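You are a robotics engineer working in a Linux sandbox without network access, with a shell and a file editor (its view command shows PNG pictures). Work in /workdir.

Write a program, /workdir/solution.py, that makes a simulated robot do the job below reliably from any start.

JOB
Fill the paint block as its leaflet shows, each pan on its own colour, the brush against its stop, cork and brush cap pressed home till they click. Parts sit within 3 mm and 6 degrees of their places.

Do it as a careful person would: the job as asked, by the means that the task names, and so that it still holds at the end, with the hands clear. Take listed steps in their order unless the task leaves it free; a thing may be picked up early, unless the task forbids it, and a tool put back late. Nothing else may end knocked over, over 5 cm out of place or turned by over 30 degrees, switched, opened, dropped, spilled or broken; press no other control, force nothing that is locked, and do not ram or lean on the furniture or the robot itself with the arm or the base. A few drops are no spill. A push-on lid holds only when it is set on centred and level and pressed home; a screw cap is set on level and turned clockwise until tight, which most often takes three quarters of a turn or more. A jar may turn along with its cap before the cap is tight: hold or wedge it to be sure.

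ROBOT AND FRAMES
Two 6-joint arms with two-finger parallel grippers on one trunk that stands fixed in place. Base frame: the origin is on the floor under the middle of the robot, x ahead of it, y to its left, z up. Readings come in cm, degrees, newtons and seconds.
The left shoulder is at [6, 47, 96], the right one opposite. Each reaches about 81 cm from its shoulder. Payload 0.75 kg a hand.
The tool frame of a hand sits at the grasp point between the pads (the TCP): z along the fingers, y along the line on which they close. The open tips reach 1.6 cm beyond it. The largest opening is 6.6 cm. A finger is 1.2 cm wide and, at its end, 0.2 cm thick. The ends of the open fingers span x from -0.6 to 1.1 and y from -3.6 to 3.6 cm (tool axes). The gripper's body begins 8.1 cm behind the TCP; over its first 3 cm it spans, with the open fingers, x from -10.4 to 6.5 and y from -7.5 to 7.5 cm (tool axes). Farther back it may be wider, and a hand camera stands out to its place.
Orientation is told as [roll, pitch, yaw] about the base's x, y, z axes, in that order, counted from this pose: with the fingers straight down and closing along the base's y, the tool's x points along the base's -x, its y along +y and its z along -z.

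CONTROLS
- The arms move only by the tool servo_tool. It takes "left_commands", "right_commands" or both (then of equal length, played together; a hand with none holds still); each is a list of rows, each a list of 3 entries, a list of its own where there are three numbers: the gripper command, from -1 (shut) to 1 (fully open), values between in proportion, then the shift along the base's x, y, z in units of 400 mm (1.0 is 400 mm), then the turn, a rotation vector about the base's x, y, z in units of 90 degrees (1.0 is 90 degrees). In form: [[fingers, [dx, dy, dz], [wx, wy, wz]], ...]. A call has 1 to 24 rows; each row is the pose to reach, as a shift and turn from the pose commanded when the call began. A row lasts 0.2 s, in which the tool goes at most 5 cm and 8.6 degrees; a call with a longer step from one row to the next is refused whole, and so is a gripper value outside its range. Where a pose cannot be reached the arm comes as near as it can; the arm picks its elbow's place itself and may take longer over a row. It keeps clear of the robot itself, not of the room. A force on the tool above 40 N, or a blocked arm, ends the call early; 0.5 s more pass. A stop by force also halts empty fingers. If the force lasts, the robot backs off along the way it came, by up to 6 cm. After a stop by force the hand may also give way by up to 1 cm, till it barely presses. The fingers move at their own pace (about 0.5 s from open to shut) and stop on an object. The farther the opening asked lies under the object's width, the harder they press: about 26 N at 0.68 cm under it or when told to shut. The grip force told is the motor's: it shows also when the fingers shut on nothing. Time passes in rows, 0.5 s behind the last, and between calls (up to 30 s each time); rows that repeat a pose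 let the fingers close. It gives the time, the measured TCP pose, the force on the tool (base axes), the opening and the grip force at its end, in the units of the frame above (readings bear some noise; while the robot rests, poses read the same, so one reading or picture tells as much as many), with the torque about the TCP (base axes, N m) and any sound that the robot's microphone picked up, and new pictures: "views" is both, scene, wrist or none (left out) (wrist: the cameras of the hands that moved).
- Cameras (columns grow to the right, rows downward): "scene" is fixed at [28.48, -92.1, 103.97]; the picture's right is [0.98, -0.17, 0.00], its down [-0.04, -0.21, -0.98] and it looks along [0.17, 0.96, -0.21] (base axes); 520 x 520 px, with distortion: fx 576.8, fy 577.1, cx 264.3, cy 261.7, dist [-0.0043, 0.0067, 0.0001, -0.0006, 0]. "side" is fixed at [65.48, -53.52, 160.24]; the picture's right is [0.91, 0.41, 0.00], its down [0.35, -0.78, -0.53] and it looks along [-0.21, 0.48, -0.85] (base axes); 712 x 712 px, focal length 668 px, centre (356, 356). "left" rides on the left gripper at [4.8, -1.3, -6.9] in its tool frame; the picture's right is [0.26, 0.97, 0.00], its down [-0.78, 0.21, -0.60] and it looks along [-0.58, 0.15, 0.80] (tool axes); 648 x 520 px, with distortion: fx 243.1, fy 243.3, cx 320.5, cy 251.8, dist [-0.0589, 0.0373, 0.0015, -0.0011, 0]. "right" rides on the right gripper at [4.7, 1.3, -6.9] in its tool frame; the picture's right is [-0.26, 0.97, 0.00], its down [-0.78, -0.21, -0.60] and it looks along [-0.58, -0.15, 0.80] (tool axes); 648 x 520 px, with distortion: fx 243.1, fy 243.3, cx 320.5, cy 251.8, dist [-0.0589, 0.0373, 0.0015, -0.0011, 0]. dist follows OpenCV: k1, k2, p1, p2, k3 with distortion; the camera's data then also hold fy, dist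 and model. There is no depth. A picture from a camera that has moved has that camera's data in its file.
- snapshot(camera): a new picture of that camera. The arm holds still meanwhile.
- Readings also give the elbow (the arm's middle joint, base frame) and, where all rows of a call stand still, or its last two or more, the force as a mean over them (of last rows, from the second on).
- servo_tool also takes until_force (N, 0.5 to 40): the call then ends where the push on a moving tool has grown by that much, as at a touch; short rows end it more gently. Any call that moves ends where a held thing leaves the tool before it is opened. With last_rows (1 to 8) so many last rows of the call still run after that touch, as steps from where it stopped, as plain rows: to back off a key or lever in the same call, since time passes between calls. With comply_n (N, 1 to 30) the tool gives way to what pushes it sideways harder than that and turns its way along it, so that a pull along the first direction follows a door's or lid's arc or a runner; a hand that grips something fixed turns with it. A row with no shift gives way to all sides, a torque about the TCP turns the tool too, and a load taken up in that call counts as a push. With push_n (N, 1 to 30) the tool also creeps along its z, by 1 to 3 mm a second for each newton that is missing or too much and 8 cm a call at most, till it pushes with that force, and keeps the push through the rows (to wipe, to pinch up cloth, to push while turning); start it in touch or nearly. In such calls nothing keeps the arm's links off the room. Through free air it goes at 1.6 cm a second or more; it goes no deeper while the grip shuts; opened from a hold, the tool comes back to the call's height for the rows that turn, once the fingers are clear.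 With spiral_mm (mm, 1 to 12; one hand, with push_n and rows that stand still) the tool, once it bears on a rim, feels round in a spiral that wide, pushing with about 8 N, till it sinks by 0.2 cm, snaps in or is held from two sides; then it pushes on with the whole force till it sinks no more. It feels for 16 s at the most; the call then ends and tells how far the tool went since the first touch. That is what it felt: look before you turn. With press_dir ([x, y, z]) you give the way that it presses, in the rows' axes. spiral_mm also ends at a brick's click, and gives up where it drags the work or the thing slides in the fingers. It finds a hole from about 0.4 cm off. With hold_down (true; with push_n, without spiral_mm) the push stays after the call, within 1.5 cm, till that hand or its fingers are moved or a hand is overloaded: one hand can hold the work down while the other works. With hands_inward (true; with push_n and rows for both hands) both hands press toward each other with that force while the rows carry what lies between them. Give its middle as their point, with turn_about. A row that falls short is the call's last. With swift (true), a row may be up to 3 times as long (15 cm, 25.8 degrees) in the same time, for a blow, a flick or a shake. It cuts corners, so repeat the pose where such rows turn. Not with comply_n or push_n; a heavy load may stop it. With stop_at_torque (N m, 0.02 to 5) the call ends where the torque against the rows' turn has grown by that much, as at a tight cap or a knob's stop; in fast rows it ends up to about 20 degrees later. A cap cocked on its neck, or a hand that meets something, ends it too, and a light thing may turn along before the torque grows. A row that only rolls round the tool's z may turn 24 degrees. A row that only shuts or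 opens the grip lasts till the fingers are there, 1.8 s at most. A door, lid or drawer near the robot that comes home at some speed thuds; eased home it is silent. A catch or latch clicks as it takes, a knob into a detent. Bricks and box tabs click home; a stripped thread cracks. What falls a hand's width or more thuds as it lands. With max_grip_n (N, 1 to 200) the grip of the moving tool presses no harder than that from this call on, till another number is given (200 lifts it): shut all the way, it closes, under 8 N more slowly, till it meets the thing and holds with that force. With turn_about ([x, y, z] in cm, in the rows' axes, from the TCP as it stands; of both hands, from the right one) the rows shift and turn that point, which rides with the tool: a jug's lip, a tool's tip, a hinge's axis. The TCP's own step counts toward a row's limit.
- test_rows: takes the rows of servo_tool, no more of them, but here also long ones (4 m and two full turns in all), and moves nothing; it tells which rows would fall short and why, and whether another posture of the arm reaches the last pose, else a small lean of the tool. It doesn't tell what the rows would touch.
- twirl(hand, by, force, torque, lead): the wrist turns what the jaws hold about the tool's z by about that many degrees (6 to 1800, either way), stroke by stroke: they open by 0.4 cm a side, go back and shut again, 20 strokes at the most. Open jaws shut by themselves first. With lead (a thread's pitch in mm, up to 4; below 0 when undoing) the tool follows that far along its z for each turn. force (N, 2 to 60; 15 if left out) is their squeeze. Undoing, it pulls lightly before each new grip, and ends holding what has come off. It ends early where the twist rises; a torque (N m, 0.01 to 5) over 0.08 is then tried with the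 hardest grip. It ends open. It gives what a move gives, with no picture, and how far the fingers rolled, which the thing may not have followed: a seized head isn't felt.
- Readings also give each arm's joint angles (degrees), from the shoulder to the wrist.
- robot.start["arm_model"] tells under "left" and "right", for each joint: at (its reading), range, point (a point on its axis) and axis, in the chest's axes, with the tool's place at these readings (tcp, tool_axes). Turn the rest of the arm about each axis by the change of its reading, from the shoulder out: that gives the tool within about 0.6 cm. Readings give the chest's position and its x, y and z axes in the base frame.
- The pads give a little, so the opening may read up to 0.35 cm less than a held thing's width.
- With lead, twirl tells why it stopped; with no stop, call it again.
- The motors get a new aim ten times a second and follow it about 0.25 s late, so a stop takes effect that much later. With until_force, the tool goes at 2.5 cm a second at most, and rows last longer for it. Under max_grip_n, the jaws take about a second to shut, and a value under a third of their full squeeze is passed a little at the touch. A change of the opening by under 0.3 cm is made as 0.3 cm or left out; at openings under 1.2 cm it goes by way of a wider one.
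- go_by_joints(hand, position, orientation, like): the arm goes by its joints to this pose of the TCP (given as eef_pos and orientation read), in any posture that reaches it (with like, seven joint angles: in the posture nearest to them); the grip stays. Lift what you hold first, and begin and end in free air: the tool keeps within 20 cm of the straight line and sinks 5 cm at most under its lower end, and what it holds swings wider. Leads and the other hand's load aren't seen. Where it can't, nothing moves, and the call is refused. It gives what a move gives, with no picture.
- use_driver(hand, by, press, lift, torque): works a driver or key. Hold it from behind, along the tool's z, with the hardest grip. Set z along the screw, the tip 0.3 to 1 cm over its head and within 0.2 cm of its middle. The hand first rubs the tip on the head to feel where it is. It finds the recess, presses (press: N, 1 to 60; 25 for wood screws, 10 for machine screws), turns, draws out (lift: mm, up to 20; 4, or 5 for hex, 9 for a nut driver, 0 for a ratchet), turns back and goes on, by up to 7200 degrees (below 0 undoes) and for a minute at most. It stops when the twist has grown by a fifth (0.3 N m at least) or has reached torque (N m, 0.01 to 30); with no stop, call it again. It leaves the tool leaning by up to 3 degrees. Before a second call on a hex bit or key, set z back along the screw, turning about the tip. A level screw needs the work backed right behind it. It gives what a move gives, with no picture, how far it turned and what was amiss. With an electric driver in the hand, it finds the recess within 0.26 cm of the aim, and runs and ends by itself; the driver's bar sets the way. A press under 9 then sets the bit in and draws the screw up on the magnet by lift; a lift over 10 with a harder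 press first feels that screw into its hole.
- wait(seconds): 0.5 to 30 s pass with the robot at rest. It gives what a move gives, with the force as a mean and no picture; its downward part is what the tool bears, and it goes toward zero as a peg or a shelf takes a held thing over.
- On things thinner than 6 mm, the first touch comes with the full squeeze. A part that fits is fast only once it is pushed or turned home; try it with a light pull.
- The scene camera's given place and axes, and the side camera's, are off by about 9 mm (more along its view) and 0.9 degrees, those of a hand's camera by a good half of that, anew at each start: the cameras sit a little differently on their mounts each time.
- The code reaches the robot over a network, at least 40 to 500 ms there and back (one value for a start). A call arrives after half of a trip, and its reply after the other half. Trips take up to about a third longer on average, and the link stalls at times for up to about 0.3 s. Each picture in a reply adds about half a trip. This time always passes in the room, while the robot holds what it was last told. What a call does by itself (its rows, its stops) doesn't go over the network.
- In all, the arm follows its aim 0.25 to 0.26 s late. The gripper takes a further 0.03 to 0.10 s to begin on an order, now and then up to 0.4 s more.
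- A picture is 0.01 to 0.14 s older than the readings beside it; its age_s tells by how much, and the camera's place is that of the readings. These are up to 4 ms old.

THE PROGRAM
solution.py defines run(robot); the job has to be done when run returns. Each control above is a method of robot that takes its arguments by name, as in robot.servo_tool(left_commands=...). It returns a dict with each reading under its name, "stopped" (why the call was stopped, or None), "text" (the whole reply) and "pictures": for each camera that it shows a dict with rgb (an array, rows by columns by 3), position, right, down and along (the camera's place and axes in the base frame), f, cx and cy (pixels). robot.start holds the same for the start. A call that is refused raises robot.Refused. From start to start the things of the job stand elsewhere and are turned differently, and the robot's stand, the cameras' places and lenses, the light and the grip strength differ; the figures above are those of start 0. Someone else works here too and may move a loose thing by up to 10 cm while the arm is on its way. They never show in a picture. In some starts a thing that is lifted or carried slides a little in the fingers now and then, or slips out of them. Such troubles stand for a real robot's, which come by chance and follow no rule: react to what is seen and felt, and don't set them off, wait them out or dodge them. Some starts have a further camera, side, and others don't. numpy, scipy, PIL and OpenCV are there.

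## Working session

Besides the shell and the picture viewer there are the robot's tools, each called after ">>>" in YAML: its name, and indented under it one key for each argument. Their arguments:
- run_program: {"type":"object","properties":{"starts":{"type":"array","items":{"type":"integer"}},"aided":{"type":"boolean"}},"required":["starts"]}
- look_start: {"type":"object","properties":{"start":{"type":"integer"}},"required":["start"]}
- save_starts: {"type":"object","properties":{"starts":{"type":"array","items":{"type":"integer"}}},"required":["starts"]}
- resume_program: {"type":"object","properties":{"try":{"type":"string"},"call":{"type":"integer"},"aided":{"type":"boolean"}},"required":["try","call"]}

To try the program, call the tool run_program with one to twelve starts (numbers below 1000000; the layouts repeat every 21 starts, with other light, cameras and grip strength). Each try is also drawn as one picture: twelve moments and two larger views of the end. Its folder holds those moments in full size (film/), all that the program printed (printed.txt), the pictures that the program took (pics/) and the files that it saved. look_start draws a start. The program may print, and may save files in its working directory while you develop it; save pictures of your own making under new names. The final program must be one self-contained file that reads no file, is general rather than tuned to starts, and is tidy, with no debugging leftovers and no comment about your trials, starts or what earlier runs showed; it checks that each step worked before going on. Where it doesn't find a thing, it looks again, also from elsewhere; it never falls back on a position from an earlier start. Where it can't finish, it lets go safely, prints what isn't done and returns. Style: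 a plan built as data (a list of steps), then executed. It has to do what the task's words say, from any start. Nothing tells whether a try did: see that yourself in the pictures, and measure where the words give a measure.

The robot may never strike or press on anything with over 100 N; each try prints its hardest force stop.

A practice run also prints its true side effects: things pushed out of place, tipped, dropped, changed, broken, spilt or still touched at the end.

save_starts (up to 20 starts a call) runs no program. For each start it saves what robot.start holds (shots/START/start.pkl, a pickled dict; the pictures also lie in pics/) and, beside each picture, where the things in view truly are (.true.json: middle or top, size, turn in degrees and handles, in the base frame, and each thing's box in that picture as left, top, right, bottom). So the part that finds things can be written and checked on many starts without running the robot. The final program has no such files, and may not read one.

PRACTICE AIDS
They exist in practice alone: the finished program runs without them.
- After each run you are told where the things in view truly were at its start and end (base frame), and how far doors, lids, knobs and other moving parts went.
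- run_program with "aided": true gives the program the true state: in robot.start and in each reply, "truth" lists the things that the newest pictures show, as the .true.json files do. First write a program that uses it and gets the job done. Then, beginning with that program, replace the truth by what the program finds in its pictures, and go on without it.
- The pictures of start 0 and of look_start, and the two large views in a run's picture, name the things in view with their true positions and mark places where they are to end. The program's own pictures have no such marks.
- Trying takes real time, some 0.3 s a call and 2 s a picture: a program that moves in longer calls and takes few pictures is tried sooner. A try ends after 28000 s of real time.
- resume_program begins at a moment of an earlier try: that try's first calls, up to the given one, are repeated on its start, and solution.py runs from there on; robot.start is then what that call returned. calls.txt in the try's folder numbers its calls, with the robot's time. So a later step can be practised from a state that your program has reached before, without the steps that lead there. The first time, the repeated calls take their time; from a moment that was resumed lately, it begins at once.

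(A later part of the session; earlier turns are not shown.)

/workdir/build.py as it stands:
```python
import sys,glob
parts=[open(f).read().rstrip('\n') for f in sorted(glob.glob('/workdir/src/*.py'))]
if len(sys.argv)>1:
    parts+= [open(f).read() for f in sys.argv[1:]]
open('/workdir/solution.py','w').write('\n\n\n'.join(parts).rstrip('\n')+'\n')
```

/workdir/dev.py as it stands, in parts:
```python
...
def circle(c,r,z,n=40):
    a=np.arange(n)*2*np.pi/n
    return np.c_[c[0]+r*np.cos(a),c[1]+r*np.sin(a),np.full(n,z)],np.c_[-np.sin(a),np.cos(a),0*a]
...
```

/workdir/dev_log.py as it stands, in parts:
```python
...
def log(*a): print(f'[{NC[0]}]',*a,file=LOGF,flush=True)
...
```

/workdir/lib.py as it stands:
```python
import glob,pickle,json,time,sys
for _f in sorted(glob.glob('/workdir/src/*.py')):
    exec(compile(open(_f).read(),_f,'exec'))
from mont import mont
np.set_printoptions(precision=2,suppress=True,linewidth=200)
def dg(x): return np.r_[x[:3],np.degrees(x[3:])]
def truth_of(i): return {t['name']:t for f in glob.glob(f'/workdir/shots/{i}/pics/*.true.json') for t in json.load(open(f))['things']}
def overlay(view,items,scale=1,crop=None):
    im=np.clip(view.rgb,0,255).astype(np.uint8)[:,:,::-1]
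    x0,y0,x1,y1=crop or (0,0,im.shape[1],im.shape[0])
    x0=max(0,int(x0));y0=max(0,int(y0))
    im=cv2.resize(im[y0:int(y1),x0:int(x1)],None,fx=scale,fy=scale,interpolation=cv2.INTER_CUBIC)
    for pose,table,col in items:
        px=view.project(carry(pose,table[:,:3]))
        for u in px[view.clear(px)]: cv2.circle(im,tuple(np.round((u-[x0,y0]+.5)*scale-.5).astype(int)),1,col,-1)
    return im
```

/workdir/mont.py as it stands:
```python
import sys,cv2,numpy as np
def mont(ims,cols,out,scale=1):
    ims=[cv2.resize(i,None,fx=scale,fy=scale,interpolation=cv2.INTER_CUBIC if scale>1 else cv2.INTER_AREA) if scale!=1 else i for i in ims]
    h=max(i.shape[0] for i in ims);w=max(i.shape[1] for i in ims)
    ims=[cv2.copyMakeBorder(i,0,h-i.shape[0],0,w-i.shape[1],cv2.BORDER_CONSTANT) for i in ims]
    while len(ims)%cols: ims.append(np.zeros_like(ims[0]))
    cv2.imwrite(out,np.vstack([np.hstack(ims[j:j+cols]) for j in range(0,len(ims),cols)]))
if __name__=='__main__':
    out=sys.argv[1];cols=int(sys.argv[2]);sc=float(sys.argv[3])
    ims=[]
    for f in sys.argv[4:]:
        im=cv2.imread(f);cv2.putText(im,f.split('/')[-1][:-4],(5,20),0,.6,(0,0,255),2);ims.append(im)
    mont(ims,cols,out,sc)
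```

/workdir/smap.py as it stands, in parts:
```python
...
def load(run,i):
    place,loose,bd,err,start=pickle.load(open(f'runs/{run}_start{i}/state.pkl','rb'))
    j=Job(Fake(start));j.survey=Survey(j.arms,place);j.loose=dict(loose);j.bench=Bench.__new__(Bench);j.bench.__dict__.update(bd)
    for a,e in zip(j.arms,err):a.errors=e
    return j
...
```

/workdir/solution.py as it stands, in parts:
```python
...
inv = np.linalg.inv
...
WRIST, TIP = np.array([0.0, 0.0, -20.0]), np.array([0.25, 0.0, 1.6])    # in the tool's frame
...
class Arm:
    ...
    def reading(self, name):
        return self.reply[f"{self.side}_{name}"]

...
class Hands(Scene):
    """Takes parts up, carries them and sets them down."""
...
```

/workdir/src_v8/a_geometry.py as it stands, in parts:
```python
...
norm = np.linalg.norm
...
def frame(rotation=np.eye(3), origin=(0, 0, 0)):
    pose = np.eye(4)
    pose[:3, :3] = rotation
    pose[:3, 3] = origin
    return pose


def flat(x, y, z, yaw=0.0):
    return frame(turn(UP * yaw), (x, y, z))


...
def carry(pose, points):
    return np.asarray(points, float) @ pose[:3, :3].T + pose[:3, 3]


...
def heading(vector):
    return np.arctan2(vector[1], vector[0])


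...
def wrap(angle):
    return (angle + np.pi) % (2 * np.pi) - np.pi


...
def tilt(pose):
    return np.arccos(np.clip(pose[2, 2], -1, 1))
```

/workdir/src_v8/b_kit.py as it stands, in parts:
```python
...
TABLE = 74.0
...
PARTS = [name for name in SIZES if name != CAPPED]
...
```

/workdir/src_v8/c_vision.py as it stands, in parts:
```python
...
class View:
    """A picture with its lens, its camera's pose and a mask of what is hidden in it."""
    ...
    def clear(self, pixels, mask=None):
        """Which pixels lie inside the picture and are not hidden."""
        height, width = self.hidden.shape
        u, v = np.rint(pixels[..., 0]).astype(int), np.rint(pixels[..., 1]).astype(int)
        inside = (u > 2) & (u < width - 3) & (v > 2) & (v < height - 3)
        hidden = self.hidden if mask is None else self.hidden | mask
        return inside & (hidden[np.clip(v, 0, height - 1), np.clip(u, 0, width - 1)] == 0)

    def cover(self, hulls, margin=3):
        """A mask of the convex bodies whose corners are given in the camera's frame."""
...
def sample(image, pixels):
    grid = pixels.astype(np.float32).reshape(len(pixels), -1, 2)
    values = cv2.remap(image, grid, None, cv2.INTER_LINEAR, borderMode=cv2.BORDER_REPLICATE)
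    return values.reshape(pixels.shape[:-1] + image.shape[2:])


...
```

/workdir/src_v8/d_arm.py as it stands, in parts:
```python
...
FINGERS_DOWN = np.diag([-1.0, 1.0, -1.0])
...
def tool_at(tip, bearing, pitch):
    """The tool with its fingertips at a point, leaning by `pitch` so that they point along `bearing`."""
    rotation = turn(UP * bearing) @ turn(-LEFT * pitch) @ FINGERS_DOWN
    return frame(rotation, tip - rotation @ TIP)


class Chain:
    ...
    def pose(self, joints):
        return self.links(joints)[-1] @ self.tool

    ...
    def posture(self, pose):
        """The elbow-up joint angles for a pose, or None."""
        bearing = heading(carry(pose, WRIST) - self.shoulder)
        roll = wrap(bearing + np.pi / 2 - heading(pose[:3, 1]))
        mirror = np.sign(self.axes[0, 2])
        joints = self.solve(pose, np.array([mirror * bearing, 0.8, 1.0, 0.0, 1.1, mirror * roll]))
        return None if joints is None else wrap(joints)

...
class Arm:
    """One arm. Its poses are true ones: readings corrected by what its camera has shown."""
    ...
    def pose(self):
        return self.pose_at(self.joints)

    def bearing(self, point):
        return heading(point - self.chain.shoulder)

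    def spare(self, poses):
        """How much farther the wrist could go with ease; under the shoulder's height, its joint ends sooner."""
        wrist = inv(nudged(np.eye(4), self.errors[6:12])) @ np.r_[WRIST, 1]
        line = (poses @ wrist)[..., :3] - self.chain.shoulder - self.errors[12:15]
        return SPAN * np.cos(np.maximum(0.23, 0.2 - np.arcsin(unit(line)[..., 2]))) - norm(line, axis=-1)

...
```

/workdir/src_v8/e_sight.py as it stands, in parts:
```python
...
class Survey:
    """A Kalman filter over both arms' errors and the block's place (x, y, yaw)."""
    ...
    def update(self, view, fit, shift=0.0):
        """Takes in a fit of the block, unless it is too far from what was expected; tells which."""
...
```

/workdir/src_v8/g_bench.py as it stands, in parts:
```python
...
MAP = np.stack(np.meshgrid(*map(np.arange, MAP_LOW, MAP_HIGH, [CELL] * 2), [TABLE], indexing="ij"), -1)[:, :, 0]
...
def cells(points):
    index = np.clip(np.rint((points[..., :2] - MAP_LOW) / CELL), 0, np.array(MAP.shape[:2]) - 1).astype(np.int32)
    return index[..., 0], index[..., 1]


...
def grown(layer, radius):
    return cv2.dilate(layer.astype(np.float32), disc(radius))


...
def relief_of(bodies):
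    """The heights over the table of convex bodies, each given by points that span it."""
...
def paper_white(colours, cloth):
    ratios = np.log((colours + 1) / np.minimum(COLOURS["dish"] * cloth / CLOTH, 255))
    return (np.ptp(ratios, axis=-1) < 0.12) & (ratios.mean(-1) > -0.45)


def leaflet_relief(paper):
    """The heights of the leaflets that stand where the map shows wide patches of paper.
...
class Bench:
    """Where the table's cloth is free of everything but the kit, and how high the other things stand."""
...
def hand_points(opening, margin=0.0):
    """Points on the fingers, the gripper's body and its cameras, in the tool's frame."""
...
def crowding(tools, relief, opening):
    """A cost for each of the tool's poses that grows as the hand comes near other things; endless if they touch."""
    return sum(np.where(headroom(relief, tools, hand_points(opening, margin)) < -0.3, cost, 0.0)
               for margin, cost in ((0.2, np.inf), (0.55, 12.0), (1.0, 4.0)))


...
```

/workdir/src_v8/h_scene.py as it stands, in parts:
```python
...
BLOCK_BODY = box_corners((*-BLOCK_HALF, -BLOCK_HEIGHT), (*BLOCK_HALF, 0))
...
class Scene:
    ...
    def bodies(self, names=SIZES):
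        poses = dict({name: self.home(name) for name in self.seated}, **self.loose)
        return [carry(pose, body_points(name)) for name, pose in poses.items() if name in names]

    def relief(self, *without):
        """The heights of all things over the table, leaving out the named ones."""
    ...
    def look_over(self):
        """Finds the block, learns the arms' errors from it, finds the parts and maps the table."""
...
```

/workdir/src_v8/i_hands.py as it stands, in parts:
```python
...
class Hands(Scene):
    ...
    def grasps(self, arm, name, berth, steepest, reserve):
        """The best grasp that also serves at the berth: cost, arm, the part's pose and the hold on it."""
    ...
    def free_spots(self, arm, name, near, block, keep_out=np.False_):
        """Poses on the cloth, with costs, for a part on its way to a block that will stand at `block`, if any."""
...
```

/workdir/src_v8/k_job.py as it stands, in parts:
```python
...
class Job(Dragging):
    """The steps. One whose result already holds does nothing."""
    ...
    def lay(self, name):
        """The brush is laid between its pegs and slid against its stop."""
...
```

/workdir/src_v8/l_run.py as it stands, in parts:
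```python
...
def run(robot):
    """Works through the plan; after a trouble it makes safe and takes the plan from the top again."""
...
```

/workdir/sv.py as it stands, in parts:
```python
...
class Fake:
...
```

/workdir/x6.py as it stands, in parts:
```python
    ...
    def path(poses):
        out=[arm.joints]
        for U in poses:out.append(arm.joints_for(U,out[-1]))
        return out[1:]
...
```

```bash
cd /workdir && cat > t194.py <<'EOF'
from lib import *
class R: pass
r=R();r.start=pickle.load(open('shots/194/start.pkl','rb'))
arm=Arm(r,'left');print('shoulder',arm.chain.shoulder,np.degrees(arm.chain.range))
for p in ([72.4,27.2,74],[73.2,21,74],[73.7,20.4,74]):
    p=np.array(p);print(p,norm((p-arm.chain.shoulder)[:2]))
    for short in (0,.2,.42):
        print(' short',short,[(l,round(float(arm.spare(flat(*p,arm.bearing(p))@tool_at((-short*1.4,0,.95),0,np.radians(l)))),2)) for l in range(42,70,3)])
for l in range(45,66,3):
    T=tool_at((0,0,TABLE+.95),0,np.radians(l));w=carry(T,hand_points(4.4));k=w[:,2].argsort()[:1];print(l,(w[:,2]-TABLE).min().round(2),hand_points(4.4)[k], np.sort((w[hand_points(4.4)[:,2]<-5][:,2]-TABLE))[:1])
import glob
for s in range(0,21):
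    try:
        st=pickle.load(open(f'shots/{s}/start.pkl','rb'));r.start=st;a,b=Arm(r,'left'),Arm(r,'right')
        t=truth_of(s);far=[(round(min(norm((np.array(v['middle'])-x.chain.shoulder)[:2]) for x in (a,b)),1),k) for k,v in t.items() if 'middle' in v and any(w in k for w in ('paint pan','cork','dish','pot','brush cap','pocket'))]
        print(s,a.chain.shoulder,sorted(far)[::-1][:3])
    except Exception as e:print(s,e)
EOF
python t194.py
```

```text
shoulder [ 6.01 47.   95.99] [[-175.  175.]
 [-104.   70.]
 [   2.  178.]
 [-175.  175.]
 [-105.  126.]
 [-175.  175.]]
[72.4 27.2 74. ] 69.27966584792395
 short 0 [(42, 2.89), (45, 3.37), (48, 3.76), (51, 4.05), (54, 4.23), (57, 4.3), (60, 4.25), (63, 4.09), (66, 3.8), (69, 3.4)]
 short 0.2 [(42, 3.16), (45, 3.64), (48, 4.03), (51, 4.31), (54, 4.49), (57, 4.55), (60, 4.5), (63, 4.33), (66, 4.04), (69, 3.64)]
 short 0.42 [(42, 3.46), (45, 3.94), (48, 4.32), (51, 4.6), (54, 4.77), (57, 4.83), (60, 4.77), (63, 4.6), (66, 4.3), (69, 3.89)]
[73.2 21.  74. ] 72.04509768193807
 short 0 [(42, 0.21), (45, 0.71), (48, 1.12), (51, 1.44), (54, 1.65), (57, 1.76), (60, 1.76), (63, 1.65), (66, 1.42), (69, 1.08)]
 short 0.2 [(42, 0.48), (45, 0.98), (48, 1.39), (51, 1.7), (54, 1.92), (57, 2.02), (60, 2.01), (63, 1.9), (66, 1.66), (69, 1.32)]
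 short 0.42 [(42, 0.78), (45, 1.28), (48, 1.68), (51, 1.99), (54, 2.2), (57, 2.3), (60, 2.29), (63, 2.17), (66, 1.93), (69, 1.58)]
[73.7 20.4 74. ] 72.72892203243494
 short 0 [(42, -0.46), (45, 0.05), (48, 0.47), (51, 0.79), (54, 1.01), (57, 1.13), (60, 1.14), (63, 1.04), (66, 0.82), (69, 0.49)]
 short 0.2 [(42, -0.19), (45, 0.32), (48, 0.74), (51, 1.06), (54, 1.28), (57, 1.39), (60, 1.39), (63, 1.29), (66, 1.07), (69, 0.73)]
 short 0.42 [(42, 0.11), (45, 0.62), (48, 1.03), (51, 1.35), (54, 1.56), (57, 1.67), (60, 1.67), (63, 1.56), (66, 1.34), (69, 1.0)]
45 0.59 [[ 0.76 -2.2   1.6 ]] [2.89]
48 0.57 [[ 0.76 -2.2   1.6 ]] [2.42]
51 0.55 [[ 0.76 -2.2   1.6 ]] [1.93]
54 0.54 [[ 0.76 -2.2   1.6 ]] [1.42]
57 0.52 [[ 0.76 -2.2   1.6 ]] [0.83]
60 0.24 [[ 6.5  0.  -7.8]] [0.24]
63 -0.35 [[ 6.5  0.  -7.8]] [-0.35]
0 [ 6.   47.01 96.01] []
1 [ 5.96 47.   96.  ] []
2 [ 6.   46.98 95.99] []
3 [ 5.99 47.01 95.99] []
4 [ 5.99 46.99 96.02] []
5 [ 6.03 46.99 96.  ] []
6 [ 5.98 47.   96.01] []
7 [ 6.02 47.   96.  ] []
8 [ 6.01 47.   96.  ] []
9 [ 5.97 47.   96.  ] []
10 [ 6.   46.98 95.99] []
11 [ 6.01 47.   96.01] []
12 [ 6.   47.   96.01] []
13 [ 6. 47. 96.] []
14 [ 5.98 46.99 96.  ] []
15 [ 5.98 47.   96.  ] []
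16 [ 5.99 47.   95.99] []
17 [ 5.98 46.99 96.01] []
18 [ 6.01 47.02 96.  ] []
19 [ 6.01 46.99 96.  ] []
20 [ 5.97 47.01 96.  ] []
```

```bash
cd /workdir && cat > x_state.py <<'EOF'
def dump_state(j,tag):
    pickle.dump(dict(place=j.survey.place,loose=dict(j.loose),lost=dict(j.lost),seated=set(j.seated),stuck=set(j.stuck),bench=j.bench.__dict__,errors=[x.errors for x in j.arms],mounts=[x.mount for x in j.arms],joints=[x.joints for x in j.arms]),open(f'state_{NC[0]}_{tag}.pkl','wb'))
_sa=Hands.set_aside
def _set_aside(s,name,*a):
    dump_state(s,'aside_'+name);log('set aside',name,s.loose[name][:3,3]);return _sa(s,name,*a)
Hands.set_aside=_set_aside
_cl=Hands.clasp
def _clasp(s,arm,name,pose):
    log('   clasp',name,'tip in part',carry(inv(pose)@arm.pose,TIP),'spare',round(float(arm.spare(arm.pose)),2),'joints',np.degrees(arm.joints),'F',arm.reading('contact_force'))
    return _cl(s,arm,name,pose)
Hands.clasp=_clasp
EOF
python build.py dev_log.py x_state.py
```

```text
(no output)
```

>>> run_program:
  starts: [194]

```text
start 194: the program ran to its end; ended at 728 s after 245 calls; force stops 0; side effects: none; picture: runs/045_start194/film.png
truly, at the start (base frame, cm): paint block middle [59.5, -2.5, 75.3], turned -89.0 degrees; yellow paint pan middle [59.3, 22.0, 74.8], turned -91.0 degrees; orange paint pan middle [72.4, 27.2, 74.8], turned -58.0 degrees; red paint pan middle [41.8, -1.6, 74.8], turned -8.0 degrees; pink paint pan middle [61.0, 13.3, 74.8], turned -91.0 degrees; purple paint pan middle [40.5, 23.2, 74.8], turned 104.0 degrees; blue paint pan middle [53.2, 19.7, 74.8], turned -150.0 degrees; green paint pan middle [53.6, 11.5, 74.8], turned -94.0 degrees; brown paint pan middle [43.1, 8.4, 74.8], turned -127.0 degrees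; black paint pan middle [49.1, 29.0, 74.8], turned 35.0 degrees; teal water pot middle [41.5, -9.5, 76.1], turned -144.0 degrees; white mixing dish middle [54.6, -39.8, 74.9], turned -52.0 degrees; pocket brush middle [56.4, -27.8, 75.2], turned -2.0 degrees; cork stopper middle [71.5, -29.3, 75.1], turned -162.0 degrees; brass brush cap middle [44.5, -32.2, 74.6], turned -47.0 degrees; brush rest middle [56.6, -26.4, 74.6], turned -92.0 degrees
truly, at the end (base frame, cm): paint block middle [45.9, -0.9, 75.3], turned -89.0 degrees; yellow paint pan middle [51.4, 6.4, 75.7], turned -108.0 degrees; orange paint pan middle [51.4, 2.0, 75.7], turned -88.0 degrees; red paint pan middle [51.5, -2.4, 75.7], turned -17.0 degrees; pink paint pan middle [47.0, 6.3, 75.7], turned -106.0 degrees; purple paint pan middle [47.0, 1.9, 75.7], turned 90.0 degrees; blue paint pan middle [47.1, -2.5, 75.7], turned -171.0 degrees; green paint pan middle [42.6, 6.3, 75.7], turned -67.0 degrees; brown paint pan middle [42.6, 1.9, 75.7], turned -132.0 degrees; black paint pan middle [42.7, -2.5, 75.7], turned 3.0 degrees; teal water pot middle [51.0, -7.5, 77.0], turned -150.0 degrees; white mixing dish middle [44.4, -7.5, 75.8], turned -15.0 degrees; pocket brush middle [39.2, -0.7, 76.2], turned 0.0 degrees; cork stopper middle [51.0, -7.5, 79.3], turned -135.0 degrees; brass brush cap middle [39.2, -5.5, 76.2], turned -180.0 degrees; flax quill middle [32.2, 49.3, 75.2], turned 180.0 degrees
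the paint block is filled
```

```bash
cd /workdir && grep -n "" runs/045_start194/dev.txt | sed -n '/seat the red/,/seat the yellow/p' | cut -c1-260; ls runs/045_start194/*.pkl; head -12 runs/045_start194/dev.txt | cut -c1-600; grep "^.*block \[" runs/045_start194/dev.txt | head -3 | cut -c1-700
```

```text
78:[55] == seat the red pan t 25
79:[55] pick red right at [ 47.04 -17.05  73.97] lean 21 swerve 0
80:[57]    block right 0.89/0.91 132 [-0.03 -0.03  0.01 -0.1   0.03 -0.04]
81:[57]    sight red 0.95 0.89 [ 47.05 -17.08  73.93] [ 0.   -0.02 -0.05  0.04  0.08 -0.  ]
82:[59]    clasp red tip in part [-0.02 -0.04  1.03] spare 15.48 joints [35.44 35.96 99.37  3.16 22.93 -2.27] F [-1.2, -1.7, 1.6]
83:[60]    picked True 2.66 [ 0.11  0.    0.07 -0.15  0.38  0.05]
84:[61]    block right 0.94/0.98 200 [ 0.06  0.06  0.01 -0.05  0.13  0.12]
85:[61]    feel red 0.98 [ 0.09 -0.01  0.09 -0.02 -0.59  0.  ]
86:[62]    guide swerve 0 [-0.36 -0.08  0.83] F[-4 -4  1]
87:[64]    guide swerve 0 [ 0.07 -0.04  0.26] F[-7 -7  3] | [ 0.03  0.02 -0.01] F[ 6  6 -2]
88:[66]    block right 0.93/0.99 201 [-0.01 -0.04  0.01 -0.    0.01 -0.02]
89:[66]    seated? red 0.97 0.88 [ 0.    0.05 -0.03  0.12 -0.44  0.  ]
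90:[66]    inspect red [-0.05  0.   -0.03  0.45  0.11  0.  ]
91:[66] == seat the orange pan t 26
92:[66] pick orange left at [72.28 27.1  74.  ] lean 30 swerve 0
93:[69]    block left 0.00/0.00 0 [-1.02  0.98  0.   -0.   -0.    0.  ]
94:[69]    sight orange 0.99 0.97 [72.12 26.95 74.04] [-0.16 -0.15  0.04  0.09 -0.03 -0.  ]
95:[72]    clasp orange tip in part [ 0.16 -0.05  1.16] spare 0.34 joints [18.56 66.43 40.11 -4.9  42.52  2.25] F [-3.9, 0.4, 1.6]
96:[73]    picked True 2.66 [ 0.24  0.    0.07 -0.18  0.22 -0.11]
97:[74]    block left 0.95/1.00 194 [-0.01 -0.01 -0.    0.04  0.02  0.01]
98:[74]    feel orange 1.00 [ 0.03  0.01  0.08  0.09  0.07 -0.  ]
99:[75]    guide swerve 0 [-0.35 -0.07  1.16] F[ 2 -1  2]
100:[77]    guide swerve 0 [ 0.03 -0.04  0.2 ] F[-6  5  1] | [ 0.04 -0.07  0.12] F[ 5 -5 -2]
101:[79]    block left 0.95/1.00 201 [ 0.01  0.   -0.01  0.12  0.03 -0.03]
102:[79]    seated? orange 1.00 0.99 [-0.04  0.03 -0.   -0.15 -0.09 -0.  ]
103:[79]    inspect orange [-0.03 -0.04 -0.    0.09 -0.15 -0.  ]
104:[79] == seat the yellow pan t 26
runs/045_start194/keep.pkl
runs/045_start194/moves.pkl
runs/045_start194/state.pkl
runs/045_start194/state_19_aside_pot.pkl
runs/045_start194/state_28_aside_brown.pkl
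runs/045_start194/state_37_aside_red.pkl
[0] == look over the table t 0
[10]    block left 0.42/0.48 66 [  1.04  -0.35  -0.28  -0.57   1.42 -10.19]
[10]    block left 0.53/0.61 64 [ 1.95 -2.32  0.37  7.26  2.34 -2.7 ]
[10]    block left 0.56/0.62 39 [ 0.21  0.3   0.43  1.63  3.02 -8.1 ]
[10]    block left 0.58/0.62 48 [  1.91  -0.53   1.1   -2.57  -1.1  -11.91]
[10]    block left 0.78/0.78 67 [-0.36 -1.7  -0.37  0.87 -1.41  2.38]
[10]    block left 0.69/0.73 77 [-3.01  1.04  0.48  0.19 -0.37  1.42]
[10]    block left 0.90/0.95 110 [-0.89 -1.28 -0.16  1.67 -2.72  3.76]
[10]    block left 0.66/0.75 104 [-1.44  0.21  0.13 -1.77  3.98 -2.65]
[10]    block left 0.27/0.35 390 [-0.69  0.05  1.06  1.75  3.45 -0.36]
[10]    block left 0.41/0.43 322 [-1.64 -0.33  1.    0.91 -3.27 -1.34]
[10]    block left 0.97/0.99 365 [-0.04  0.04  1.11  0.96 -3.93 -1.04]
[19] block [ 59.17  -2.81 -89.43] front 35.5 {'red': [41.5, -1.8], 'orange': [72.3, 27.1], 'yellow': [59.1, 21.7], 'blue': [53.0, 19.5], 'purple': [40.3, 23.0], 'pink': [60.7, 13.0], 'black': [48.9, 28.8], 'brown': [42.9, 8.1], 'green': [53.3, 11.2], 'dish': [54.2, -40.1], 'pot': [41.2, -9.7], 'cork': [70.9, -29.3], 'brush': [56.2, -27.9], 'cap': [44.1, -32.5]} []
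[245] end block [ 45.54  -1.17 -89.32]
```

```bash
cd /workdir && cat smap.py; cat > t194b.py <<'EOF'
from lib import *
class R: pass
r=R();r.start=pickle.load(open('shots/194/start.pkl','rb'))
def job_from(f):
    S=pickle.load(open(f,'rb'));j=Job(r)
    for a,e,m in zip(j.arms,S['errors'],S['mounts']):a.errors=e;a.mount=m
    j.survey=Survey(j.arms,S['place']);j.bench=Bench.__new__(Bench);j.bench.__dict__.update(S['bench']);j.loose=S['loose'];return j
if __name__=='__main__':
    j=job_from('runs/045_start194/state_37_aside_red.pkl');j.survey.place=np.array([45.54,-1.17,np.radians(-89.3)]);del j.loose['red']
    arm=j.left;print(arm.errors)
    # fit the pan in the failed try's pictures
    im=np.zeros(MAP.shape[:2]+(3,),np.uint8);im[j.bench.cloth]=(200,180,160);im[j.bench.clutter]=(60,60,200);im[j.bench.leaflet>0]=255
    for p in ([73.0,20.8,74],[73.5,20.2,74]):
        cv2.circle(im,tuple(int(v) for v in cells(np.array(p))[::-1]),6,(0,140,255),1)
    cv2.imwrite('/tmp/map.png',cv2.resize(im[::-1,::-1],None,fx=3,fy=3,interpolation=0))
    for p in ([73.0,20.8,74],[73.5,20.2,74]):
        p=np.array(p);j.loose['orange']=flat(*p,0);rel=j.relief('orange')
        print(p)
        for short in (0,.2,.42):
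          for l in (42,45,48,51,54):
            hold=tool_at((-short*1.4,0,.95),0,np.radians(l));A=np.arange(-40,41,10)
            T=np.array([flat(*p,arm.bearing(p)+a)@hold for a in np.radians(A)])
            print('  ',short,l,arm.spare(T).round(1),crowding(T,rel,4.4))
        for cost,spot in j.free_spots(arm,'orange',p,j.block):
            g=j.grasps(arm,'orange',(spot,rel,.5),54,-.8);print(g[0],None if g[2] is None else (np.degrees(wrap(heading(g[2][:3,0])-arm.bearing(p))),carry(g[3],TIP),np.degrees(tilt(g[3]@frame(FINGERS_DOWN)))));break
EOF
python t194b.py
```

```text
from sv import *
import sys
def load(run,i):
    place,loose,bd,err,start=pickle.load(open(f'runs/{run}_start{i}/state.pkl','rb'))
    j=Job(Fake(start));j.survey=Survey(j.arms,place);j.loose=dict(loose);j.bench=Bench.__new__(Bench);j.bench.__dict__.update(bd)
    for a,e in zip(j.arms,err):a.errors=e
    return j
def draw(j,f='a.png'):
    r=j.relief();im=np.dstack([np.clip(r*60,0,255)]*3).astype(np.uint8);im[j.bench.clutter&(j.bench.leaflet==0)]=(0,0,200);im[(r==0)&j.bench.cloth]=(120,60,0)
    cv2.imwrite(f,cv2.resize(im[::-1,::-1],None,fx=2,fy=2,interpolation=0))
if __name__=='__main__':draw(load(sys.argv[1],int(sys.argv[2])))
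[-0.03 -0.    0.    0.09  0.03 -0.04 -0.06  0.13 -0.02 -0.   -0.01  0.    0.09  0.04 -0.15 -0.    0.    0.  ]
[73.  20.8 74. ]
   0 42 [-3.4 -1.8 -0.6  0.1  0.4  0.1 -0.7 -2.  -3.6] [inf inf inf inf inf inf inf inf inf]
   0 45 [-3.2 -1.5 -0.2  0.6  0.9  0.6 -0.3 -1.6 -3.3] [inf inf inf inf inf inf inf inf inf]
   0 48 [-3.  -1.2  0.2  1.   1.3  1.   0.1 -1.3 -3.2] [inf inf inf inf inf inf inf inf inf]
   0 51 [-2.9 -1.   0.5  1.4  1.6  1.3  0.4 -1.1 -3. ] [inf inf inf inf inf inf inf inf inf]
   0 54 [-2.8 -0.9  0.6  1.6  1.9  1.5  0.5 -1.  -3. ] [inf inf inf inf inf inf inf inf inf]
   0.2 42 [-3.3 -1.6 -0.4  0.4  0.6  0.3 -0.5 -1.7 -3.4] [inf inf inf inf inf inf inf inf inf]
   0.2 45 [-3.  -1.2  0.1  0.9  1.2  0.8 -0.  -1.4 -3.2] [inf inf inf inf inf inf inf inf inf]
   0.2 48 [-2.8 -1.   0.4  1.3  1.6  1.3  0.3 -1.1 -3. ] [inf inf inf inf inf inf inf inf inf]
   0.2 51 [-2.7 -0.8  0.7  1.6  1.9  1.6  0.6 -0.9 -2.9] [inf inf inf inf inf inf inf inf inf]
   0.2 54 [-2.7 -0.6  0.9  1.8  2.1  1.8  0.8 -0.8 -2.8] [inf inf inf inf inf inf inf inf inf]
   0.42 42 [-3.1 -1.4 -0.1  0.7  0.9  0.6 -0.2 -1.5 -3.2] [inf inf inf inf inf inf inf inf inf]
   0.42 45 [-2.8 -1.   0.3  1.2  1.4  1.1  0.3 -1.1 -3. ] [inf inf inf inf inf inf inf inf inf]
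   0.42 48 [-2.6 -0.7  0.7  1.6  1.9  1.5  0.6 -0.9 -2.8] [inf inf inf inf inf inf inf inf inf]
   0.42 51 [-2.5 -0.5  1.   1.9  2.2  1.8  0.9 -0.7 -2.7] [inf inf inf inf inf inf inf inf inf]
   0.42 54 [-2.5 -0.4  1.1  2.1  2.4  2.1  1.  -0.6 -2.7] [inf inf inf inf inf inf inf inf inf]
inf None
[73.5 20.2 74. ]
   0 42 [-4.1 -2.5 -1.3 -0.5 -0.3 -0.6 -1.4 -2.6 -4.3] [inf inf inf inf inf inf inf inf inf]
   0 45 [-3.8 -2.1 -0.8 -0.   0.2 -0.1 -0.9 -2.3 -4. ] [inf inf inf inf inf inf inf inf inf]
   0 48 [-3.6 -1.8 -0.5  0.4  0.6  0.3 -0.6 -2.  -3.8] [inf inf inf inf inf inf inf inf inf]
   0 51 [-3.5 -1.6 -0.2  0.7  1.   0.7 -0.3 -1.7 -3.7] [inf inf inf inf inf inf inf inf inf]
   0 54 [-3.5 -1.5  0.   0.9  1.2  0.9 -0.1 -1.6 -3.6] [inf inf inf inf inf inf inf inf inf]
   0.2 42 [-3.9 -2.3 -1.  -0.3 -0.  -0.3 -1.1 -2.4 -4.1] [inf inf inf inf inf inf inf inf inf]
   0.2 45 [-3.7 -1.9 -0.6  0.2  0.5  0.2 -0.7 -2.  -3.8] [inf inf inf inf inf inf inf inf inf]
   0.2 48 [-3.5 -1.6 -0.2  0.6  0.9  0.6 -0.3 -1.7 -3.6] [inf inf inf inf inf inf inf inf inf]
   0.2 51 [-3.3 -1.4  0.1  1.   1.3  0.9 -0.  -1.5 -3.5] [inf inf inf inf inf inf inf inf inf]
   0.2 54 [-3.3 -1.3  0.2  1.2  1.5  1.1  0.1 -1.4 -3.5] [inf inf inf inf inf inf inf inf inf]
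   0.42 42 [-3.7 -2.  -0.8  0.   0.3 -0.  -0.9 -2.2 -3.9] [inf inf inf inf inf inf inf inf inf]
   0.42 45 [-3.5 -1.7 -0.3  0.5  0.8  0.5 -0.4 -1.8 -3.6] [inf inf inf inf inf inf inf inf inf]
   0.42 48 [-3.3 -1.4  0.   0.9  1.2  0.9 -0.  -1.5 -3.4] [inf inf inf inf inf inf inf inf inf]
   0.42 51 [-3.2 -1.2  0.3  1.2  1.5  1.2  0.2 -1.3 -3.3] [inf inf inf inf inf inf inf inf inf]
   0.42 54 [-3.1 -1.1  0.5  1.5  1.8  1.4  0.4 -1.2 -3.3] [inf inf inf inf inf inf inf inf inf]
inf None
```

View /tmp/map.png

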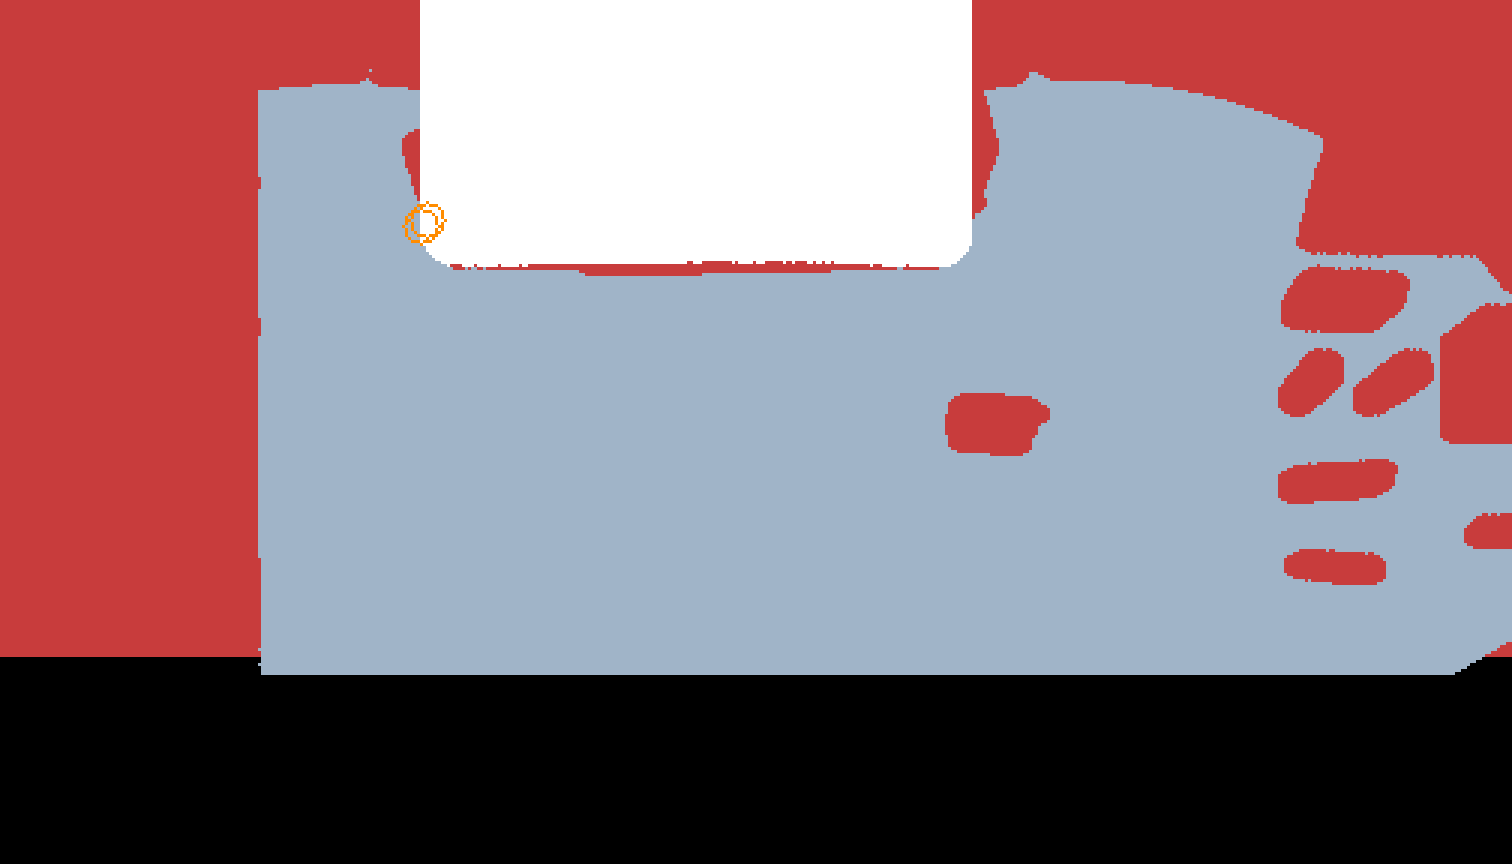

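```bash
cd /workdir && cat sv.py | head -60; ls -t *.py | head -30; grep -l "Bench(" *.py; cat src/e_sight.py; ls runs/*/state.pkl | wc -l
```

```text
from lib import *
class Fake:
    def __init__(s,start):s.start=start
def load(i,run='015'):
    start,LOG,T=pickle.load(open(f'runs/{run}_start{i}/log.pkl','rb'));r=Fake(start)
    return {s:Arm(r,s) for s in('left','right')},LOG,T
STARTS=[11,14,18,7,8,10,13,26,22,24,36]
if __name__=='__main__':
    A,LOG,T=load(7)
    mont([r['pictures'][s]['rgb'][:,:,::-1].copy() for t,s,r in LOG if t=='survey'],4,'my/g1.png',.6)
def calibrated(i):
    A,LOG,T=load(i);views=[]
    for t,s,r in LOG:
        a=A[s];a.note(r)
        if a.mount is a.drawn_mount:a.mount,_=find_mount(a,View(r['pictures'][s]))
        v=hand_view(a);v.arm=a;v.tag=t;views.append(v)
    v,f=search_block([v for v in views if v.tag=='survey']);S=Survey(list(A.values()),place_of(v.pose@f.pose))
    for v in views:
        v.pose=v.arm.pose_at(v.joints)@v.arm.mount
        f=fit_block(v,S.block,slack=2.)
        if f.share<.85:
            p=spot_block(v);p[2]=S.place[2]
            if norm(p-S.place)<8:f=fit_block(v,block_at(p),slack=2.)
        if f.share>.85 and f.count>150:S.update(v.arm,v,f)
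    for v in views:v.pose=v.arm.pose_at(v.joints)@v.arm.mount
    return A,S,views,T
NAMES={**{c:c+' paint pan' for c in PAINT},'dish':'white mixing dish','pot':'teal water pot','cork':'cork stopper','brush':'pocket brush','cap':'brass brush cap'}
def cached(i):
    import os
    f=f'my/cal{i}.pkl'
    if not os.path.exists(f):
        A,S,views,T=calibrated(i)
        pickle.dump((S.place,[(dict(rgb=v.rgb.astype(np.uint8),f=v.focal[0],fy=v.focal[1],cx=v.centre[0],cy=v.centre[1],dist=v.dist,right=v.pose[:3,0],down=v.pose[:3,1],along=v.pose[:3,2],position=v.pose[:3,3]),v.hidden,v.tag) for v in views],T),open(f,'wb'))
    place,vs,T=pickle.load(open(f,'rb'));views=[]
    for d,h,t in vs:v=View(d);v.hidden=h;v.tag=t;views.append(v)
    return place,views,T
t194b.py
solution.py
x_state.py
t194.py
solution_042.py
t68.py
t67.py
t66.py
t65.py
t64.py
solution_038.py
t63.py
t62.py
t61.py
t60.py
t58c.py
t58b.py
t59.py
t58.py
t57.py
t56.py
t55.py
t54.py
t53.py
t52.py
t51.py
t50.py
z12.py
x_skew.py
z10.py
solution.py
solution_030.py
solution_038.py
solution_042.py
t10.py
# ---------------------------------------------------------------- seeing with the hands' cameras

# How far an arm's errors usually go; the waist makes up for part of the forearm's roll.
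ERROR_SPREAD = np.diag(np.r_[np.radians([0.45, 0.4, 0.4, 3.5, 1.6, 1.8]), [0.12] * 3, np.radians([0.3, 0.3, 0.5]),
                             [0.4, 0.4, 0.2], np.radians([0.4, 0.4, 0.1])])
ERROR_SPREAD[0, 3] = -0.3 * ERROR_SPREAD[3, 3]
UNLIKELY = 150                                          # a squared miss, in usual amounts


def find_mount(arm, view):
    """Fits the place of the hand's camera to the fingers' outline."""
    expected, table = inv(arm.drawn_mount), finger_outline(arm.reading("grip_width"))
    start = best_of(view, swept(expected, np.eye(3), [1.5, 1.5, 2.2], [0.12, 0.12, 0.25]), table)
    fit = Fit(view, lambda eye: table, expected, spread_of(np.eye(3), [0.5, 0.5, 0.7], [0.3] * 3),
              [5, 3, 2, 2], start)
    return inv(fit.pose), fit.share


def settle(view):
    """Sets a hand's picture at its true pose, as far as that is known by now."""
    view.tool = view.arm.pose_at(view.joints)
    view.pose = view.tool @ view.arm.mount


def hand_view(arm):
    """The picture that came with the arm's last reply, set at its true pose, with the fingers masked."""
    view = View(arm.reply["pictures"][arm.side])
    joints = arm.chain.solve(view.pose @ inv(arm.drawn_mount), arm.joints)
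    view.arm, view.joints = arm, arm.joints if joints is None else joints
    settle(view)
    for corners in finger_corners(arm.reading("grip_width")):
        back, near, far, edge = view.project(carry(inv(arm.mount), corners))
        polygon = np.array([near + unit(back - near) * 900, near, far, far + unit(edge - far) * 900])
        cv2.fillPoly(view.hidden, [np.rint(polygon).astype(np.int32)], 1)
    view.hidden = cv2.dilate(view.hidden, np.ones((7, 7), np.uint8))
    return view


class Survey:
    """A Kalman filter over both arms' errors and the block's place (x, y, yaw)."""

    def __init__(self, arms, place):
        self.arms, self.place = arms, np.array(place, float)
        self.covariance = block_diag(*[ERROR_SPREAD @ ERROR_SPREAD.T] * len(arms), np.diag([3, 3, 0.2]) ** 2)

    @property
    def block(self):
        return block_at(self.place)

    def loosen(self, cm):
        """The block may have been shifted by about this much."""
        self.covariance[-3:, -3:] += np.diag([cm, cm, cm / 8]) ** 2

    def update(self, view, fit, shift=0.0):
        """Takes in a fit of the block, unless it is too far from what was expected; tells which."""
        self.loosen(shift)
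        arm = view.arm
        first = 18 * self.arms.index(arm)
        used = np.r_[first:first + 18, -3:0]
        prior = np.concatenate([a.errors for a in self.arms] + [self.place])
        noise = fit.covariance + np.diag([0.01] * 3 + [0.001] * 3) ** 2

        def miss(state):
            camera = arm.pose_at(view.joints, state[first:first + 18]) @ arm.mount
            return gap(fit.pose, inv(camera) @ block_at(state[-3:]))

        state = prior
        for _ in range(3):
            now, slopes = miss(state), np.zeros((6, len(state)))
            slopes[:, used] = np.array([(miss(state + 1e-4 * e) - now) / 1e-4 for e in np.eye(len(state))[used]]).T
            surprise = -now - slopes @ (prior - state)
            weight = inv(slopes @ self.covariance @ slopes.T + noise)
            gain = self.covariance @ slopes.T @ weight
            state = prior + gain @ surprise
        if surprise @ weight @ surprise > UNLIKELY:
            return False
        self.covariance = self.covariance - gain @ slopes @ self.covariance
        for each, errors in zip(self.arms, state[:-3].reshape(-1, 18)):
            each.errors = errors
        self.place = state[-3:]
        settle(view)
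        return True


def block_at(place):
    return flat(place[0], place[1], TABLE + BLOCK_HEIGHT, place[2])
202
```

```bash
cd /workdir && nproc && cat > replay.py <<'EOF'
from sv import *
import os
def pic(f):
    d=json.load(open(f[:-3]+'json'));d['rgb']=cv2.imread(f)[:,:,::-1].copy();return d
def looked(run):
    i=int(run.split('start')[1]);j=Job(Fake(pickle.load(open('shots/194/start.pkl','rb'))))
    files=iter([f for f in sorted(glob.glob(f'runs/{run}/pics/*.png')) if not f.split('/')[-1].startswith('000')])
    def travel(arm,goal,alone=True,look=False):
        f=next(files);assert arm.side in f,f
        p=pic(f);arm.reply=dict(arm.reply,pictures={arm.side:p});arm.joints=arm.chain.posture(View(p).pose@inv(arm.drawn_mount))
    j.travel=travel;seen=[];mt=j.map_table
    j.map_table=lambda v:(seen.append(v),mt(v))
    j.look_over();return j,seen[-1]
def cached_look(run):
    f=f'my/look_{run}.pkl'
    if not os.path.exists(f):
        j,v=looked(run);del j.travel,j.map_table
        for a in j.arms:a.reply={k:x for k,x in a.reply.items() if k!='pictures'};a.robot=None
        for x in v:x.arm=x.arm.side
        pickle.dump((j.survey.place,j.loose,[a.errors for a in j.arms],[x.__dict__ for x in v]),open(f,'wb'))
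    place,loose,err,vs=pickle.load(open(f,'rb'));j=Job(Fake(pickle.load(open('shots/194/start.pkl','rb'))));j.survey=Survey(j.arms,place);j.loose=loose
    for a,e in zip(j.arms,err):a.errors=e
    views=[]
    for d in vs:v=View.__new__(View);v.__dict__.update(d);views.append(v)
    return j,views
RUNS=[f'042_start{i}' for i in range(176,188)]+[f'043_start{i}' for i in range(188,200)]
if __name__=='__main__':
    try:j,v=cached_look(sys.argv[1]);print(sys.argv[1],j.survey.place,len(v),len(j.loose))
    except Exception as e:print(sys.argv[1],'failed',repr(e))
EOF
df -h /workdir | tail -1; time (python -c "
print('\n'.join([f'042_start{i}' for i in range(176,188)]+[f'043_start{i}' for i in range(188,200)]))" | OMP_NUM_THREADS=1 OPENBLAS_NUM_THREADS=1 xargs -P 4 -n 1 python replay.py); du -sh my/look_* | head -2
```

```text
2
/dev/vda        252G   27G   55G  33% /
042_start179 [50.78 -7.32  0.36] 16 14
042_start176 [ 58.4  -10.69  -1.47] 16 14
042_start178 [ 56.69 -16.43  -1.57] 16 14
042_start177 [55.67 -6.75 -1.46] 16 14
042_start181 [56.29 -8.99 -1.48] 16 14
042_start180 [56.91  0.6  -1.56] 16 14
042_start182 [55.47 -3.93  3.1 ] 16 14
042_start183 [57.75 -9.11 -1.66] 16 14
042_start184 [ 59.   -15.06  -1.59] 16 14
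042_start185 [57.26  0.06 -1.51] 16 14
042_start186 [53.9   1.35  2.92] 16 14
042_start187 [50.88 -1.62 -1.72] 16 14
043_start189 [55.62 -7.89 -1.73] 16 14
043_start188 [56.42 -6.63 -1.57] 16 14
043_start190 [57.06  0.51 -1.58] 16 14
043_start191 [54.94  2.62 -1.7 ] 16 14
043_start192 [58.36  0.54 -1.56] 16 14
043_start193 [58.75  3.5  -1.51] 16 14
043_start194 [59.09 -2.8  -1.56] 16 14
043_start195 [57.31 -6.74 -1.61] 16 14
043_start196 [58.68 -8.05 -1.54] 16 14
043_start197 [ 58.29 -10.67  -1.47] 16 14
043_start199 [ 56.69 -16.31  -1.57] 16 14
043_start198 [55.62 -6.78 -1.46] 16 14
134M	my/look_042_start176.pkl
134M	my/look_042_start177.pkl
real	5m47.107s
user	11m12.697s
sys	0m9.754s
```

```bash
cd /workdir && cat > t70.py <<'EOF'
from replay import *
def layers(views,kit):
    seen,bare,white=np.zeros((3,)+MAP.shape[:2])
    for view in views:
        pixels=view.pixels(MAP)
        shown=view.clear(pixels)&(norm(MAP-view.pose[:3,3],axis=-1)<48)
        seen+=shown;bare+=shown*sample(view.bare.astype(np.float32),pixels)
        o=view.clear(pixels,view.cover([carry(inv(view.pose),b) for b in kit]))
        white+=shown*o*paper_white(sample(view.smooth,pixels),view.cloth)
    return seen,bare,white,relief_of(kit)
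L={}
for run in RUNS:
    j,v=cached_look(run);kit=[carry(j.block,BLOCK_BODY)]+j.bodies(set(PARTS)-{'brush'});L[run]=layers(v,kit)
pickle.dump(L,open('my/layers.pkl','wb'))
EOF
python t70.py; cat > t71.py <<'EOF'
from lib import *
L=pickle.load(open('my/layers.pkl','rb'));ims=[]
for run,(seen,bare,white,kit) in list(L.items())[:21]:
    old=leaflet_relief((white>.4*seen)&(grown(kit,.5)==0))
    im=np.dstack([np.clip(bare*128,0,255),np.clip(white/(seen+1e-9)*255,0,255),(old>0)*200]).astype(np.uint8)
    im=im[160:][::-1,::-1].copy();cv2.putText(im,run[-3:],(3,120),0,.5,(255,255,255));ims.append(im)
mont(ims,3,'/tmp/lay.png',1.2)
EOF
python t71.py
```

```text
(no output)
```

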